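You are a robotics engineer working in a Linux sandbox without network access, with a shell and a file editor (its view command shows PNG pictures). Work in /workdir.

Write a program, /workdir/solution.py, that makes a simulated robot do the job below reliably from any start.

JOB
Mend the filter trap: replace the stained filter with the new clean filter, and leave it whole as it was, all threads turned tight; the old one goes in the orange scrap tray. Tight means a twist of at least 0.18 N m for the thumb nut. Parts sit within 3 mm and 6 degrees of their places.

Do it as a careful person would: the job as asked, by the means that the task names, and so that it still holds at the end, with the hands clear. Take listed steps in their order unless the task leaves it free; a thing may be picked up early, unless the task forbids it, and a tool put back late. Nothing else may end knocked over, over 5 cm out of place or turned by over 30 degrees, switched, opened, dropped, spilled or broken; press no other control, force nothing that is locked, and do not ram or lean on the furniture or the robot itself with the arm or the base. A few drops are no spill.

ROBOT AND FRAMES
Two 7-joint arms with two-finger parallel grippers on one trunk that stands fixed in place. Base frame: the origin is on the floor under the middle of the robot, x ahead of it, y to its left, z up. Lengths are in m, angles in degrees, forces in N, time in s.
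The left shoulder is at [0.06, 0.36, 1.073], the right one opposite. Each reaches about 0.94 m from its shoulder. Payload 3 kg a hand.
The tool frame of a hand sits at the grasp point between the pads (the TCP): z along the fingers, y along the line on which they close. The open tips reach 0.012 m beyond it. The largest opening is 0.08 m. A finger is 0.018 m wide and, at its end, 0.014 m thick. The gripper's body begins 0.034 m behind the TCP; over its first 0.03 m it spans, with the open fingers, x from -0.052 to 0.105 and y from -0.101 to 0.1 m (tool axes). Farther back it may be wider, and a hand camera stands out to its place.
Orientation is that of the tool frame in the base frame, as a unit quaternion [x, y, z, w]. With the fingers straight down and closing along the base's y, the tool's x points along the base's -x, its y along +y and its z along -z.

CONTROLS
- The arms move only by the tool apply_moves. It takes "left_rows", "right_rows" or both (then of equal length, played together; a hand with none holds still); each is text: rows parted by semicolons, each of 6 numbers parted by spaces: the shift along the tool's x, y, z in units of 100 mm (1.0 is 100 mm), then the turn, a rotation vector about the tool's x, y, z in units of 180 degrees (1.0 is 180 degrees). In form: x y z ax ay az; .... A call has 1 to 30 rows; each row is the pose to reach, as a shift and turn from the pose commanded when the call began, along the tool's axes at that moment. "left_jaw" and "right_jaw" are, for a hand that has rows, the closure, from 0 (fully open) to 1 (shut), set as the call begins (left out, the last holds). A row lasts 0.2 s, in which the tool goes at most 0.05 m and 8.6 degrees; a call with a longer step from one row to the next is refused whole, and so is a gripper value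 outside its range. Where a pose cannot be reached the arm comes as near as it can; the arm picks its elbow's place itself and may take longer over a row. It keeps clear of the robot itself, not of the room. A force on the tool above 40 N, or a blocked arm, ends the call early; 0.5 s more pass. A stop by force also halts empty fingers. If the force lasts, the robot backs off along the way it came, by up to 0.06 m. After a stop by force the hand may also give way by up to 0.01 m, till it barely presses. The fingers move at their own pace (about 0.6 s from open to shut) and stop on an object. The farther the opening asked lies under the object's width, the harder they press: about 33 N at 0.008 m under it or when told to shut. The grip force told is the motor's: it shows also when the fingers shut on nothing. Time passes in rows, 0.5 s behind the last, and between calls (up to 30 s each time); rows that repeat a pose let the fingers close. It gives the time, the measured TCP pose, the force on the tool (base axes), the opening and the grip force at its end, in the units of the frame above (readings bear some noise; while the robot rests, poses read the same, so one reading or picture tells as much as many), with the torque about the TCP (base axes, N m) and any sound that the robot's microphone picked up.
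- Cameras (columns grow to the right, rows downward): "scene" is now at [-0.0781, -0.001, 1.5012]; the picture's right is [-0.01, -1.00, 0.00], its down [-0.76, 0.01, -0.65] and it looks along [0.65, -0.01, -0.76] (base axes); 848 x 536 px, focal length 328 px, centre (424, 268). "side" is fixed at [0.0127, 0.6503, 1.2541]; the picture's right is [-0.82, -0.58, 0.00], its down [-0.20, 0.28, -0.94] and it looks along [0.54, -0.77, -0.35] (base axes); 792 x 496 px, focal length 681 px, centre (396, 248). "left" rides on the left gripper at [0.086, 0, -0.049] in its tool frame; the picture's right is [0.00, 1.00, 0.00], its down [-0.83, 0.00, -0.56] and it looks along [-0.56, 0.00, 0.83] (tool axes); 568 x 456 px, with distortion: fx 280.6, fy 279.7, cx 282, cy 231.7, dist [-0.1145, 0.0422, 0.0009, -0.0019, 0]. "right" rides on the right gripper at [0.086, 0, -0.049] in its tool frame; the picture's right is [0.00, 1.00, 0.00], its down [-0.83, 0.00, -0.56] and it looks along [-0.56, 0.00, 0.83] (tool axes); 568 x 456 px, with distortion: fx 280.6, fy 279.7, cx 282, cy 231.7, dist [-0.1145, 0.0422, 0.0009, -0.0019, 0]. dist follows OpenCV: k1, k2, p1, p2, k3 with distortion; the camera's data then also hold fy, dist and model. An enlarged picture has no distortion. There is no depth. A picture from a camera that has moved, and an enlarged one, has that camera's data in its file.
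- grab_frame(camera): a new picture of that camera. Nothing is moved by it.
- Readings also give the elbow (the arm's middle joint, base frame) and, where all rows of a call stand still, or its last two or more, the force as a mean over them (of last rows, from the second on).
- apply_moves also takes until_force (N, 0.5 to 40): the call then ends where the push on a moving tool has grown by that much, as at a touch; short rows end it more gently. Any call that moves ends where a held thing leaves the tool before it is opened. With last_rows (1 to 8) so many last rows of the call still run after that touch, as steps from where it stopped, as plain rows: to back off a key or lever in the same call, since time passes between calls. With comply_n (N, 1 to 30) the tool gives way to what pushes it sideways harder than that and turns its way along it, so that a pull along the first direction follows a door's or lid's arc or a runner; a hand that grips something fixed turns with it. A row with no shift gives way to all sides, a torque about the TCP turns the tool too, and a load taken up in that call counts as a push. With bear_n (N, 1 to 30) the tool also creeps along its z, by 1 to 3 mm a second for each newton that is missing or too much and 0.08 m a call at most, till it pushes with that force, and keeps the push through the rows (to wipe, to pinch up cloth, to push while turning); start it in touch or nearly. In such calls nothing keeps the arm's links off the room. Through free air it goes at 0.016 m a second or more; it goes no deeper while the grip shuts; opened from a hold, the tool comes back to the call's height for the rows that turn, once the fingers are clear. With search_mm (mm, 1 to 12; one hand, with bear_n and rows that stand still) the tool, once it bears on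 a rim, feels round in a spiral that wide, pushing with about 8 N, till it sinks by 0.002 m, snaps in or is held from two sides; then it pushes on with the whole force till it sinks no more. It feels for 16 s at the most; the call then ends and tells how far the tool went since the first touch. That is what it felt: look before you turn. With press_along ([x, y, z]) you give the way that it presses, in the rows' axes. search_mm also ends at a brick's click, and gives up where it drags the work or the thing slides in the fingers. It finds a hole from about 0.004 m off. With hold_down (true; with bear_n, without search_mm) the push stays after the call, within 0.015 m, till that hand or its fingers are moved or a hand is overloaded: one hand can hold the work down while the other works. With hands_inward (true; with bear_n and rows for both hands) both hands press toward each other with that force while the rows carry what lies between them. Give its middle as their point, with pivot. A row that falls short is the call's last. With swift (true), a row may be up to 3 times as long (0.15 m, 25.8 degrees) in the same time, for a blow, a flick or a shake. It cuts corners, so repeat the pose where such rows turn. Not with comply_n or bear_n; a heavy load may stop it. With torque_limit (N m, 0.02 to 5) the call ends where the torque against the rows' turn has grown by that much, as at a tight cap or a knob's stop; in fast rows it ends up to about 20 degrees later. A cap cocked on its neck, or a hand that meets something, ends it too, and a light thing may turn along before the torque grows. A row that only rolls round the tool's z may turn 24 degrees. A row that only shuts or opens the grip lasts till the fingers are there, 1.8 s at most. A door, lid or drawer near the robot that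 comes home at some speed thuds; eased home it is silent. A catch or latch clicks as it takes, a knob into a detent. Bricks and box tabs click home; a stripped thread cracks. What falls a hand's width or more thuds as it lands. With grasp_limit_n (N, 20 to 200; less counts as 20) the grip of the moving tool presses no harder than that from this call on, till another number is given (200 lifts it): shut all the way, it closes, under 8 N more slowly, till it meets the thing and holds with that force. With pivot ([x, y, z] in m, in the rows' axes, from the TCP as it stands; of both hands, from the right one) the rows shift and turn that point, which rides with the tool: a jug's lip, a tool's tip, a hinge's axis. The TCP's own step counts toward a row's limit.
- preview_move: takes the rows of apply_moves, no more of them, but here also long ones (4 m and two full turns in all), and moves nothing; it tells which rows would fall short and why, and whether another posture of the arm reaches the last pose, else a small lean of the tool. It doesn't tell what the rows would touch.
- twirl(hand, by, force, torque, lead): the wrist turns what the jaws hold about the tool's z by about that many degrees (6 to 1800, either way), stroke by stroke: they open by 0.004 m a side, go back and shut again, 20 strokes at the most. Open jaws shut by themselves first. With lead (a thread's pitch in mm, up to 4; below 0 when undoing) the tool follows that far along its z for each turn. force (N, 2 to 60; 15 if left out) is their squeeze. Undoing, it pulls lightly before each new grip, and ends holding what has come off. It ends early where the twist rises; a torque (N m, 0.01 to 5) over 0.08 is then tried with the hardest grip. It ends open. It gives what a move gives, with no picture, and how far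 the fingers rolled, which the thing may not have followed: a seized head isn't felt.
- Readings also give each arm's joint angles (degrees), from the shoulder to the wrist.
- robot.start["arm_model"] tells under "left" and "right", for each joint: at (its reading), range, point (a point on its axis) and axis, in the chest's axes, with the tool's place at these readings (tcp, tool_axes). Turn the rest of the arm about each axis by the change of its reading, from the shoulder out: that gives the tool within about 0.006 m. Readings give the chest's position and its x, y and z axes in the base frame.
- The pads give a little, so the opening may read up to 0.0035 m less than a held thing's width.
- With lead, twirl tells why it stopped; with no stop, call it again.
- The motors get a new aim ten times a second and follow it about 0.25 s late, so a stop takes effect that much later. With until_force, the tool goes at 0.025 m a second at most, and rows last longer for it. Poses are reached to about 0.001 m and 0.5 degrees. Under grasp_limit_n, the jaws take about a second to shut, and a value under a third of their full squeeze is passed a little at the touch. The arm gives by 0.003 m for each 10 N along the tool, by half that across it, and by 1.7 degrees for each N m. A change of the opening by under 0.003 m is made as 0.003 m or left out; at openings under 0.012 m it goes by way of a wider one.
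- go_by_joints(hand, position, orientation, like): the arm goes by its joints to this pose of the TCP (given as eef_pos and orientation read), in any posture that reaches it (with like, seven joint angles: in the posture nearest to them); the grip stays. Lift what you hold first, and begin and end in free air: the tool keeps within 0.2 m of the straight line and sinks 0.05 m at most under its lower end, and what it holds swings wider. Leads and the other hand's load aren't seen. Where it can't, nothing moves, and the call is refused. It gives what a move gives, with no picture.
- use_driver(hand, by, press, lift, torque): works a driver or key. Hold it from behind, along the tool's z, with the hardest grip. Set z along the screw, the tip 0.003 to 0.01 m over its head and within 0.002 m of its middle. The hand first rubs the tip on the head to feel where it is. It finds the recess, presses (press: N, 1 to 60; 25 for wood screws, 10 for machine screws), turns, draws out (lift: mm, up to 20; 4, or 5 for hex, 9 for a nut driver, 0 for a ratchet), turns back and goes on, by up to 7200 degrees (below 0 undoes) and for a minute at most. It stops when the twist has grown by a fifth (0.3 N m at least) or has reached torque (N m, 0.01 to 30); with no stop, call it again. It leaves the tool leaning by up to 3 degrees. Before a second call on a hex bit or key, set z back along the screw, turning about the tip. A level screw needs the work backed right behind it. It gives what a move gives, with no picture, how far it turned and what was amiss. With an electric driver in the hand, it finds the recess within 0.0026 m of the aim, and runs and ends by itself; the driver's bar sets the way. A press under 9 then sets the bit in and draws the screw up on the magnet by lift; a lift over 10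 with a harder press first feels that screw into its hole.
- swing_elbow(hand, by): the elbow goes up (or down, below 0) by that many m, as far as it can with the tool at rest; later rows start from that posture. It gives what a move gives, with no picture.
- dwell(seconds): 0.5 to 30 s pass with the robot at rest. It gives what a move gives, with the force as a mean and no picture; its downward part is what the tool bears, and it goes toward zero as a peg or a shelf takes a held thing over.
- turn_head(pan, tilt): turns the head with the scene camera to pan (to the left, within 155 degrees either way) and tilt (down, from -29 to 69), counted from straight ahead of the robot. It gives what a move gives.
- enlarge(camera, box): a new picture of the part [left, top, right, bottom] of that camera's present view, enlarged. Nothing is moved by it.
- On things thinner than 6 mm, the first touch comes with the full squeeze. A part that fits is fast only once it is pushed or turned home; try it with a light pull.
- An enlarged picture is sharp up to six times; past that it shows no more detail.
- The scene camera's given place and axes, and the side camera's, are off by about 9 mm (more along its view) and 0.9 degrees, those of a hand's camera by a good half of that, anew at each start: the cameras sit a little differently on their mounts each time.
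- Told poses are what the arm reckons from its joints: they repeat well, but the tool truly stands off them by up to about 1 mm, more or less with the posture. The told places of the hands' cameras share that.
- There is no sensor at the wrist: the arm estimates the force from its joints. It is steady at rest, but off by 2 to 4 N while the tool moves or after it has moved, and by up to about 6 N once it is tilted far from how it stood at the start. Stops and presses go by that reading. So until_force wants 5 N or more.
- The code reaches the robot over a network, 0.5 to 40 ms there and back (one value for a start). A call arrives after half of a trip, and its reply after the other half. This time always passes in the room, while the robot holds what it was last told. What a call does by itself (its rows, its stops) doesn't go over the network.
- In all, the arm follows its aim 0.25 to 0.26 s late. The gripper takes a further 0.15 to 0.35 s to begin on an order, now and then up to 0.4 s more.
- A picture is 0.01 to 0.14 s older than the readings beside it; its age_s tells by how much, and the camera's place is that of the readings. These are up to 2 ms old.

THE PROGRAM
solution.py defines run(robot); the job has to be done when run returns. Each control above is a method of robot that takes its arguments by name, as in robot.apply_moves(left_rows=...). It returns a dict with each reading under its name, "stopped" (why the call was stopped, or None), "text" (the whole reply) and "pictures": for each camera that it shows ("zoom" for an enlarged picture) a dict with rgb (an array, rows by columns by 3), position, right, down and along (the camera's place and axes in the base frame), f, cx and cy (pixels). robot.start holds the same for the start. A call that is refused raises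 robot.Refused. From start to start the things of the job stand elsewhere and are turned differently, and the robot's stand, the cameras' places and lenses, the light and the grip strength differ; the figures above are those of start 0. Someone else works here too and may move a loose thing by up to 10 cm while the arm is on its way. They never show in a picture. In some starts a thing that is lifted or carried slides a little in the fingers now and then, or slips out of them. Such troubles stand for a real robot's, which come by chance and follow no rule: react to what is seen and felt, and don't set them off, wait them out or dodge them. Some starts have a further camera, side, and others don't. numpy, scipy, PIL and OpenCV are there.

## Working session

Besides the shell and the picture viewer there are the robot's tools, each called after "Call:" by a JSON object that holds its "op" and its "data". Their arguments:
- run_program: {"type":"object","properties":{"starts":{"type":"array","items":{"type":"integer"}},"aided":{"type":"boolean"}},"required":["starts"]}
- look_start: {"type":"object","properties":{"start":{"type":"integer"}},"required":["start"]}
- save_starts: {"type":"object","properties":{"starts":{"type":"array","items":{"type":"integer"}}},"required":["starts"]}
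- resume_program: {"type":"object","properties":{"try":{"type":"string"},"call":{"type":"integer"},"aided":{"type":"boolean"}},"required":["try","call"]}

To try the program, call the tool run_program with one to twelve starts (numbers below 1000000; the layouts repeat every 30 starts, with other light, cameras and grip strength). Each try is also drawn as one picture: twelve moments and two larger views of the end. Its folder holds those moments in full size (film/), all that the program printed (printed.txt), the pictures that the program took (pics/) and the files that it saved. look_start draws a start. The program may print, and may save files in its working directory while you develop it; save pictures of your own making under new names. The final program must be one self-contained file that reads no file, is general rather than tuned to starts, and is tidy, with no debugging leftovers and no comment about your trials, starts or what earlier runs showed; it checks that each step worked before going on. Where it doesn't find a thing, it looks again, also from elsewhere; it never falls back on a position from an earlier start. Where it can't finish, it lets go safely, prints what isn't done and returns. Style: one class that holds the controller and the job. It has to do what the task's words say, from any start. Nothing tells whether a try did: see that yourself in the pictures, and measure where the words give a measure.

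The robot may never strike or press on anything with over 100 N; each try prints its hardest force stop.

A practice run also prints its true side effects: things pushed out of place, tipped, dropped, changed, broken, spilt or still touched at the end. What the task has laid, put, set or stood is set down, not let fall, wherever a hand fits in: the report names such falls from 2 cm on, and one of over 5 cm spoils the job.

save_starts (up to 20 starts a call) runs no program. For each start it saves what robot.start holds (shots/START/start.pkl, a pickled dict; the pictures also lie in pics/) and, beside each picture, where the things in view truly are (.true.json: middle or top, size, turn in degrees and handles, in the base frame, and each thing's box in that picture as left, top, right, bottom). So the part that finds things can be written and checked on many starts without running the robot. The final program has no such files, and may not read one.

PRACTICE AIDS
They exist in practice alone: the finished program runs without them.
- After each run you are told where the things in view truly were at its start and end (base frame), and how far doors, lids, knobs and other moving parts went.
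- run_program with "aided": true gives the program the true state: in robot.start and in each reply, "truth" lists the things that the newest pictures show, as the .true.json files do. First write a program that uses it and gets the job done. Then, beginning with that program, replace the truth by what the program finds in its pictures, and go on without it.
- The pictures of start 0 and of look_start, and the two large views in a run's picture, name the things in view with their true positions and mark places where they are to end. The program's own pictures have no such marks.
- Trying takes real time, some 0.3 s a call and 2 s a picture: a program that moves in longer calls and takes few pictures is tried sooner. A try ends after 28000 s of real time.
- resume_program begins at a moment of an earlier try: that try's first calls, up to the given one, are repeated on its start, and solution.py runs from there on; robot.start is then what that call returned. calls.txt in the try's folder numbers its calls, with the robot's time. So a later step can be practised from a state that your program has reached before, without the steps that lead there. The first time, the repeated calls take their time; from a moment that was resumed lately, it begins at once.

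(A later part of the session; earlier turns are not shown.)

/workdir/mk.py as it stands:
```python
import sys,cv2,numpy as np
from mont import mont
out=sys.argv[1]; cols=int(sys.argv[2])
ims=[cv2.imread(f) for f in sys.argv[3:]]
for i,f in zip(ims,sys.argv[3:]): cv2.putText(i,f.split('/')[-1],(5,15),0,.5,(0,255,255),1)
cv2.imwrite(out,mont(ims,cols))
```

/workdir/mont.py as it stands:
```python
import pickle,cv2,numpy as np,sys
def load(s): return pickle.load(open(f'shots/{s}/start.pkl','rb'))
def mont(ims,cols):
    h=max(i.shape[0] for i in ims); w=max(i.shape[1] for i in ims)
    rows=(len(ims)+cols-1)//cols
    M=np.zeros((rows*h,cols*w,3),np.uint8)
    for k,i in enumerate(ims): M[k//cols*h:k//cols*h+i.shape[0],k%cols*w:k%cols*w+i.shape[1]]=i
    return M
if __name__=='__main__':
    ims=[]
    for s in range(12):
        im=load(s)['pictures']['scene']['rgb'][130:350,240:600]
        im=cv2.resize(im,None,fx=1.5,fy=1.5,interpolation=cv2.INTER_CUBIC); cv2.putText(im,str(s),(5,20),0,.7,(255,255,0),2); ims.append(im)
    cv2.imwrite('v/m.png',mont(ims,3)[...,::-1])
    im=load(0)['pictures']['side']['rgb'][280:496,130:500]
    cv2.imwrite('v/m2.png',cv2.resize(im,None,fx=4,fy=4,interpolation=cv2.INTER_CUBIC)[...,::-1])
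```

```bash
cd /workdir; python mk.py v/a.png 3 runs/012_start0/left[0-7].png runs/012_start0/right0.png; python mk.py v/b.png 3 runs/012_start*/scenez.png; cat shots/0/pics/*scene*.true.json | head -c 3000
```

```text
{"time_s": 0.0, "things": [{"name": "clean filter", "centre": [0.47, 0.057, 0.769], "size": [0.044, 0.044, 0.018], "yaw": -167.0, "tilt": 0, "foot_top_z": [0.76, 0.778], "box": [389, 275, 405, 291]}, {"name": "red collar", "centre": [0.57, 0.05, 0.803], "size": [0.058, 0.058, 0.014], "yaw": -90.0, "tilt": 0, "foot_top_z": [0.796, 0.81], "box": [390, 249, 410, 257]}, {"name": "trap lid", "centre": [0.57, 0.05, 0.825], "size": [0.128, 0.058, 0.03], "yaw": -90.0, "tilt": 0, "foot_top_z": [0.81, 0.84], "box": [377, 236, 423, 254]}, {"name": "thumb nut", "centre": [0.57, 0.1, 0.826], "size": [0.026, 0.026, 0.016], "yaw": -90.0, "tilt": 0, "foot_top_z": [0.818, 0.834], "box": [377, 237, 386, 246]}, {"name": "thumb nut", "centre": [0.57, 0.0, 0.826], "size": [0.026, 0.026, 0.016], "yaw": -90.0, "tilt": 0, "foot_top_z": [0.818, 0.834], "box": [413, 237, 422, 246]}, {"name": "orange scrap tray", "top": [0.488, -0.13, 0.764], "size": [0.104, 0.094], "yaw": 81.0}, {"name": "bench scale tare button", "centre": [0.674, 0.265, 0.779], "handles": [[0.674, 0.265, 0.781]], "moves": "slides", "axis": [0.0, 0.0, -1.0], "now": -0.0, "shut_open": [0.0, 0.002]}, {"name": "bench scale", "centre": [0.76, 0.32, 0.769], "size": [0.17, 0.22, 0.018], "yaw": -90.0, "tilt": 0, "foot_top_z": [0.76, 0.778], "box": [286, 190, 349, 236]}, {"name": "scrap tray", "centre": [0.488, -0.13, 0.774], "size": [0.11, 0.1, 0.028], "yaw": 81.0, "tilt": 0, "foot_top_z": [0.76, 0.788], "box": [443, 258, 486, 295]}, {"name": "cleaning spray trigger", "centre": [0.99, -0.179, 0.94], "handles": [[0.993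, -0.185, 0.935]], "moves": "turns", "axis": [0.94, 0.34, 0.0], "pivot": [0.989, -0.175, 0.963], "now": -0.0, "shut_open": [0.0, 20.0], "box": [469, 122, 473, 135]}, {"name": "batch card", "centre": [0.71, 0.12, 0.761], "size": [0.127, 0.076, 0.002], "yaw": -86.0, "tilt": 0, "foot_top_z": [0.759, 0.763], "box": [360, 216, 401, 234]}, {"name": "sponge", "centre": [0.83, -0.14, 0.776], "corners": [[0.879, -0.118, 0.777], [0.791, -0.103, 0.763], [0.781, -0.162, 0.777], [0.869, -0.177, 0.789]], "top_z": 0.792, "box": [448, 184, 470, 210]}, {"name": "vaporiser core", "centre": [0.708, 0.513, 0.772], "size": [0.032, 0.018, 0.081], "yaw": -86.0, "tilt": 86, "foot_top_z": [0.76, 0.784], "box": [250, 214, 263, 230]}]}
```

View /workdir/v/a.png

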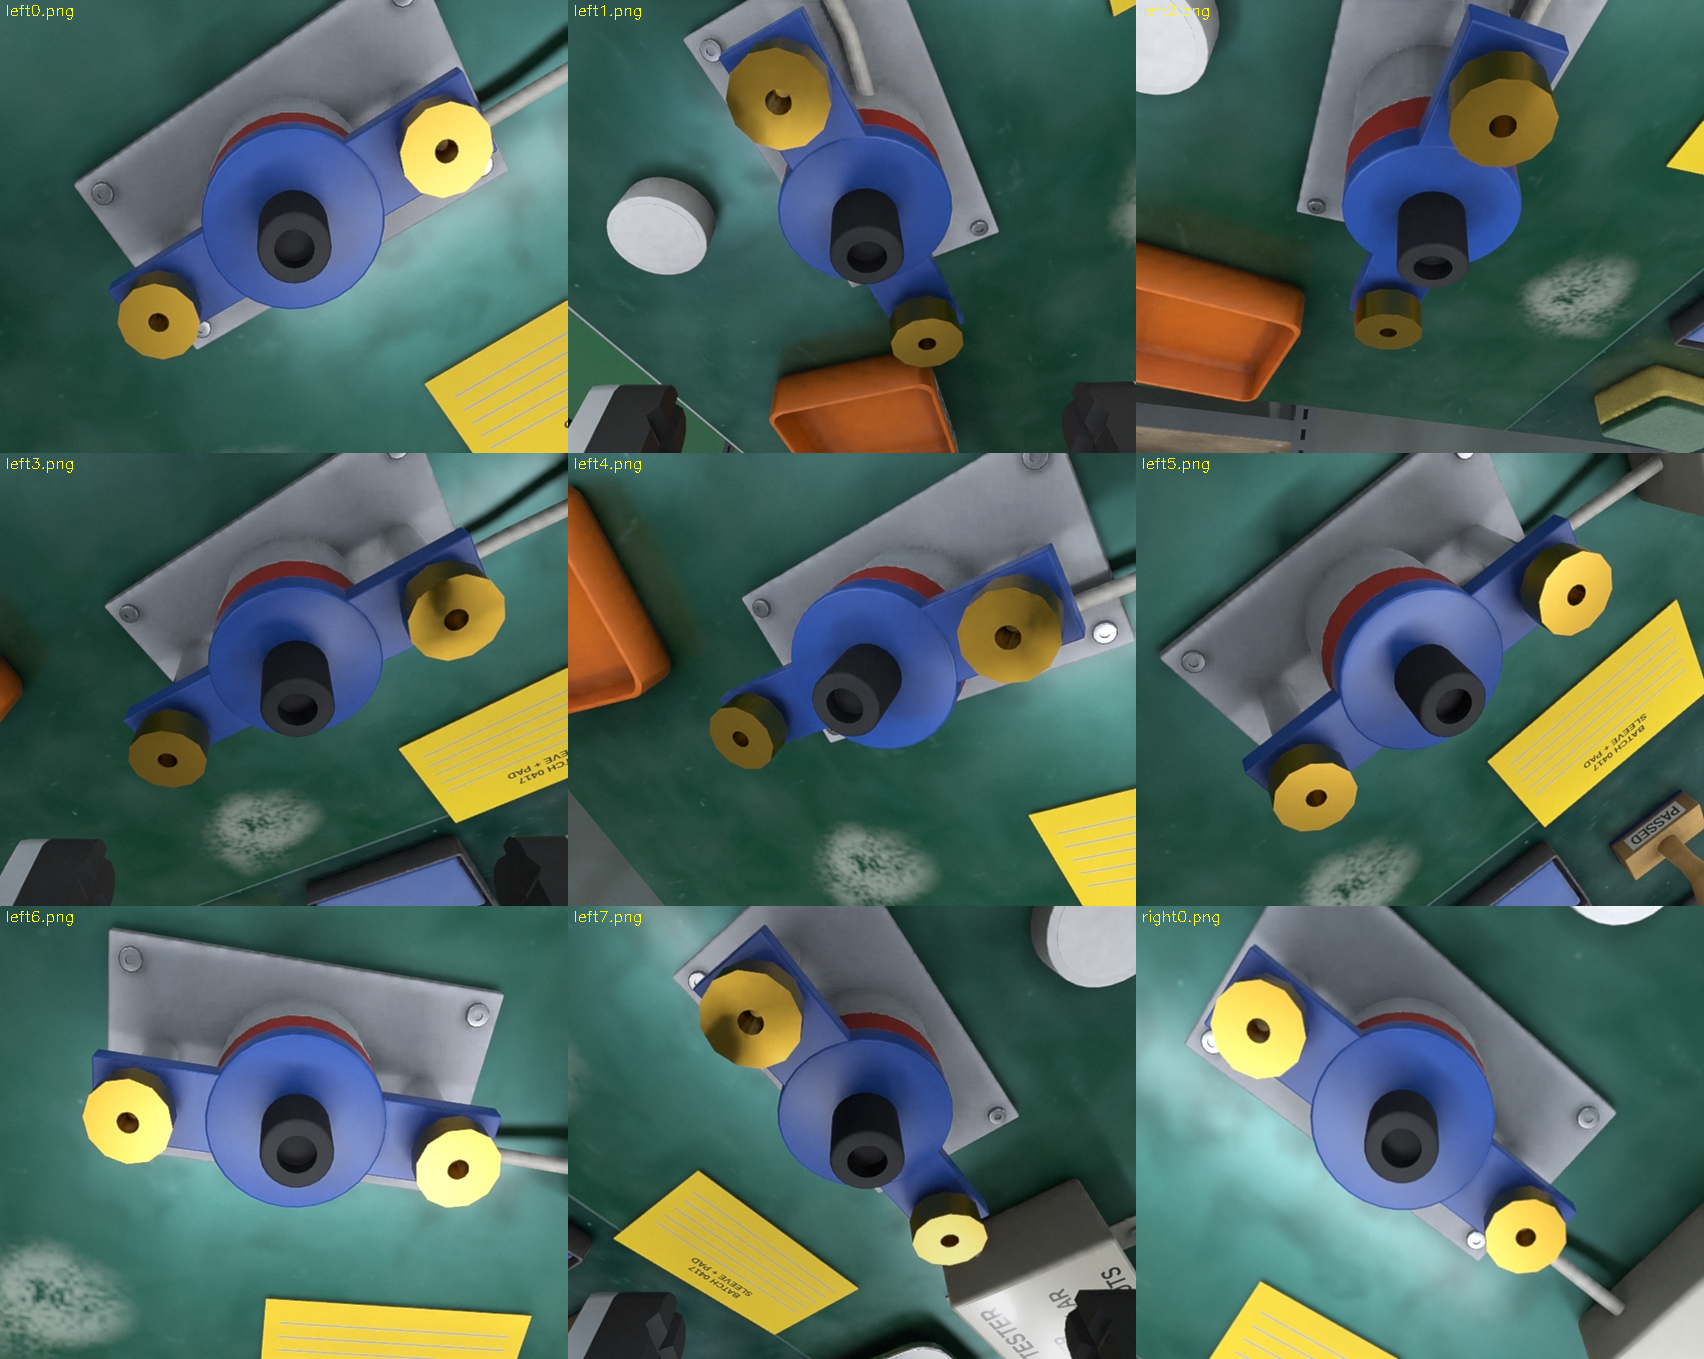

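View /workdir/v/b.png

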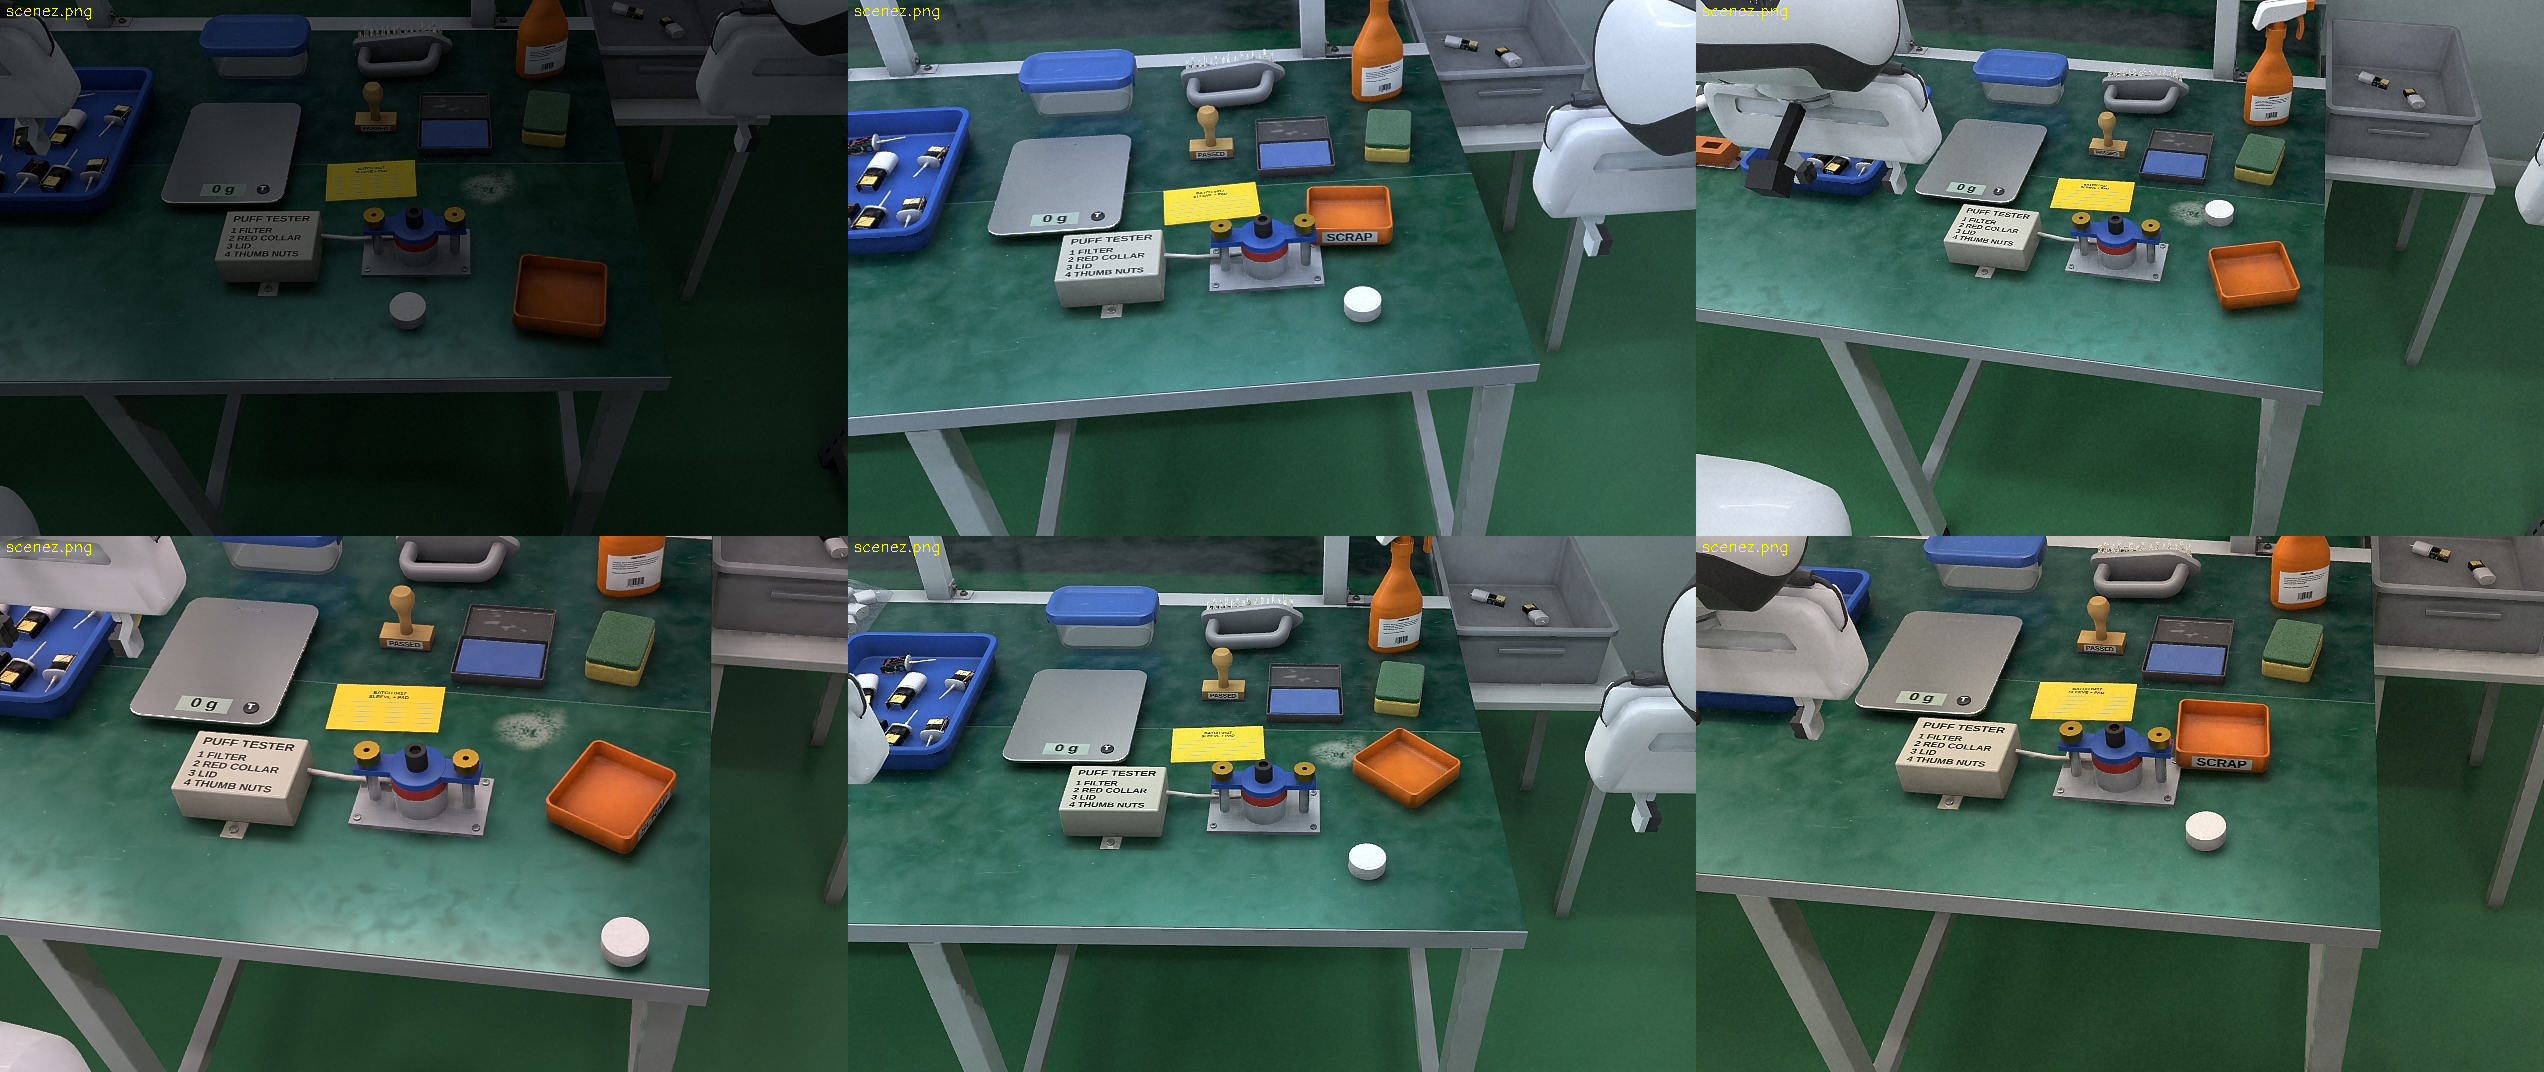

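```bash
cd /workdir; ls runs/00[3-7]_start0/*.png | tr '\n' ' '; python mk.py v/a.png 4 runs/004_start0/b[01].png runs/005_start0/d[12].png runs/006_start0/{d4a,d4,d6,d8,e0,e2,e4,e5,e6}.png runs/007_start0/{fa,fb,f1}.png;  python mk.py v/b.png 3 runs/007_start0/{ca,cb,c1,la,lb,l1,na,nb}.png
python - <<'E'
import json,glob,numpy as np
SH={'L':np.array([0.06,0.36]),'R':np.array([0.06,-0.36])}
for s in range(30):
    T={}
    for f in glob.glob(f'shots/{s}/pics/*.true.json'):
        for t in json.load(open(f))['things']:
            if 'centre' in t: T[t['name']]=t
    o=[]
    for n in('trap lid','clean filter','scrap tray'):
        if n not in T: o.append(n+' missing'); continue
        c=np.array(T[n]['centre'][:2]); o.append('%s L%.3f R%.3f'%(c,np.linalg.norm(c-SH['L']),np.linalg.norm(c-SH['R'])))
    print(s,' | '.join(o))
E
```

```text
runs/003_start0/a1.png runs/003_start0/a1z.png runs/003_start0/a2.png runs/003_start0/a2z.png runs/003_start0/film.png runs/003_start0/s1.png runs/003_start0/s1z.png runs/004_start0/b0.png runs/004_start0/b1.png runs/004_start0/c0.png runs/004_start0/c1.png runs/004_start0/c2.png runs/004_start0/c3.png runs/004_start0/c4.png runs/004_start0/c5.png runs/004_start0/film.png runs/005_start0/d0.png runs/005_start0/d1.png runs/005_start0/d2.png runs/005_start0/d3.png runs/005_start0/d4.png runs/005_start0/d5.png runs/005_start0/d6.png runs/005_start0/d7.png runs/005_start0/d8.png runs/005_start0/d9.png runs/005_start0/e0.png runs/005_start0/e1.png runs/005_start0/e2.png runs/005_start0/e3.png runs/005_start0/e4.png runs/005_start0/film.png runs/006_start0/d2.png runs/006_start0/d3.png runs/006_start0/d4.png runs/006_start0/d4a.png runs/006_start0/d5.png runs/006_start0/d6.png runs/006_start0/d7.png runs/006_start0/d8.png runs/006_start0/d9.png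 runs/006_start0/e0.png runs/006_start0/e1.png runs/006_start0/e2.png runs/006_start0/e3.png runs/006_start0/e4.png runs/006_start0/e5.png runs/006_start0/e6.png runs/006_start0/e7.png runs/006_start0/e8.png runs/006_start0/film.png runs/006_start0/n-1.png runs/006_start0/n1.png runs/007_start0/c1.png runs/007_start0/ca.png runs/007_start0/cb.png runs/007_start0/f1.png runs/007_start0/fa.png runs/007_start0/fb.png runs/007_start0/film.png runs/007_start0/l1.png runs/007_start0/la.png runs/007_start0/lb.png runs/007_start0/n1.png runs/007_start0/n2.png runs/007_start0/n3.png runs/007_start0/n4.png runs/007_start0/na.png runs/007_start0/nb.png 0 [0.57 0.05] L0.597 R0.654 | [0.47  0.057] L0.510 R0.585 | [ 0.488 -0.13 ] L0.651 R0.486
1 [0.72 0.05] L0.729 R0.777 | [ 0.728 -0.1  ] L0.811 R0.717 | [ 0.61  -0.084] L0.707 R0.615
2 [0.67 0.2 ] L0.631 R0.828 | [0.788 0.063] L0.786 R0.842 | [0.656 0.002] L0.695 R0.697
3 [0.72 0.05] L0.729 R0.777 | [ 0.594 -0.137] L0.729 R0.579 | [ 0.754 -0.125] L0.847 R0.733
4 [0.57 0.1 ] L0.572 R0.687 | [0.468 0.072] L0.499 R0.594 | [ 0.578 -0.023] L0.644 R0.618
5 [0.72 0.05] L0.729 R0.777 | [0.603 0.073] L0.614 R0.695 | [ 0.757 -0.138] L0.857 R0.732
6 [0.57 0.1 ] L0.572 R0.687 | [ 0.686 -0.043] L0.745 R0.702 | [ 0.527 -0.053] L0.623 R0.559
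7 [0.72 0.2 ] L0.679 R0.866 | [0.639 0.089] L0.639 R0.733 | scrap tray missing
8 [0.62 0.15] L0.598 R0.757 | [ 0.506 -0.099] L0.640 R0.517 | [ 0.606 -0.04 ] L0.677 R0.633
9 [0.67 0.1 ] L0.663 R0.764 | [0.57 0.14] L0.555 R0.714 | [ 0.656 -0.068] L0.734 R0.664
10 [0.57 0.05] L0.597 R0.654 | [0.479 0.016] L0.542 R0.563 | [ 0.511 -0.158] L0.687 R0.494
11 [0.62 0.05] L0.640 R0.694 | [ 0.68  -0.106] L0.776 R0.670 | [ 0.537 -0.166] L0.710 R0.515
12 [0.57 0.05] L0.597 R0.654 | [0.453 0.034] L0.511 R0.556 | [ 0.587 -0.076] L0.684 R0.599
13 [0.77 0.  ] L0.796 R0.796 | [ 0.685 -0.112] L0.783 R0.672 | [ 0.846 -0.112] L0.917 R0.824
14 [0.62 0.05] L0.640 R0.694 | [0.512 0.041] L0.553 R0.604 | [ 0.589 -0.139] L0.727 R0.573
15 [0.67 0.15] L0.645 R0.795 | [0.551 0.167] L0.528 R0.720 | [ 0.61  -0.034] L0.677 R0.639
16 [0.67 0.1 ] L0.663 R0.764 | [ 0.549 -0.044] L0.634 R0.582 | [ 0.706 -0.106] L0.797 R0.694
17 [0.67 0.15] L0.645 R0.795 | [0.552 0.081] L0.566 R0.661 | [0.69  0.004] L0.724 R0.728
18 [0.72 0.15] L0.693 R0.834 | [ 0.7   -0.088] L0.781 R0.695 | [0.606 0.21 ] L0.566 R0.789
19 [0.67 0.15] L0.645 R0.795 | [0.546 0.026] L0.590 R0.621 | [ 0.684 -0.029] L0.735 R0.706
20 [0.67 0.1 ] L0.663 R0.764 | [0.556 0.155] L0.537 R0.715 | [ 0.641 -0.058] L0.716 R0.655
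21 [0.57 0.2 ] L0.535 R0.757 | [ 0.415 -0.021] L0.521 R0.491 | [0.591 0.004] L0.639 R0.644
22 [0.67 0.1 ] L0.663 R0.764 | [0.54  0.071] L0.560 R0.645 | [ 0.595 -0.068] L0.685 R0.609
23 [0.77 0.05] L0.775 R0.820 | [ 0.65  -0.153] L0.782 R0.625 | [ 0.811 -0.152] L0.909 R0.779
24 [0.57 0.05] L0.597 R0.654 | [0.46  0.043] L0.510 R0.568 | [ 0.565 -0.148] L0.716 R0.548
25 [0.77 0.1 ] L0.756 R0.846 | [0.683 0.045] L0.698 R0.743 | [ 0.703 -0.083] L0.781 R0.700
26 [0.67 0.  ] L0.708 R0.708 | [ 0.557 -0.221] L0.765 R0.516 | [ 0.681 -0.199] L0.836 R0.642
27 [0.62 0.2 ] L0.582 R0.792 | [ 0.466 -0.029] L0.562 R0.524 | [0.582 0.045] L0.610 R0.661
28 [0.77 0.05] L0.775 R0.820 | [ 0.677 -0.075] L0.755 R0.680 | [ 0.848 -0.135] L0.931 R0.819
29 [0.67 0.  ] L0.708 R0.708 | [0.557 0.054] L0.584 R0.647 | [ 0.748 -0.162] L0.864 R0.716
```

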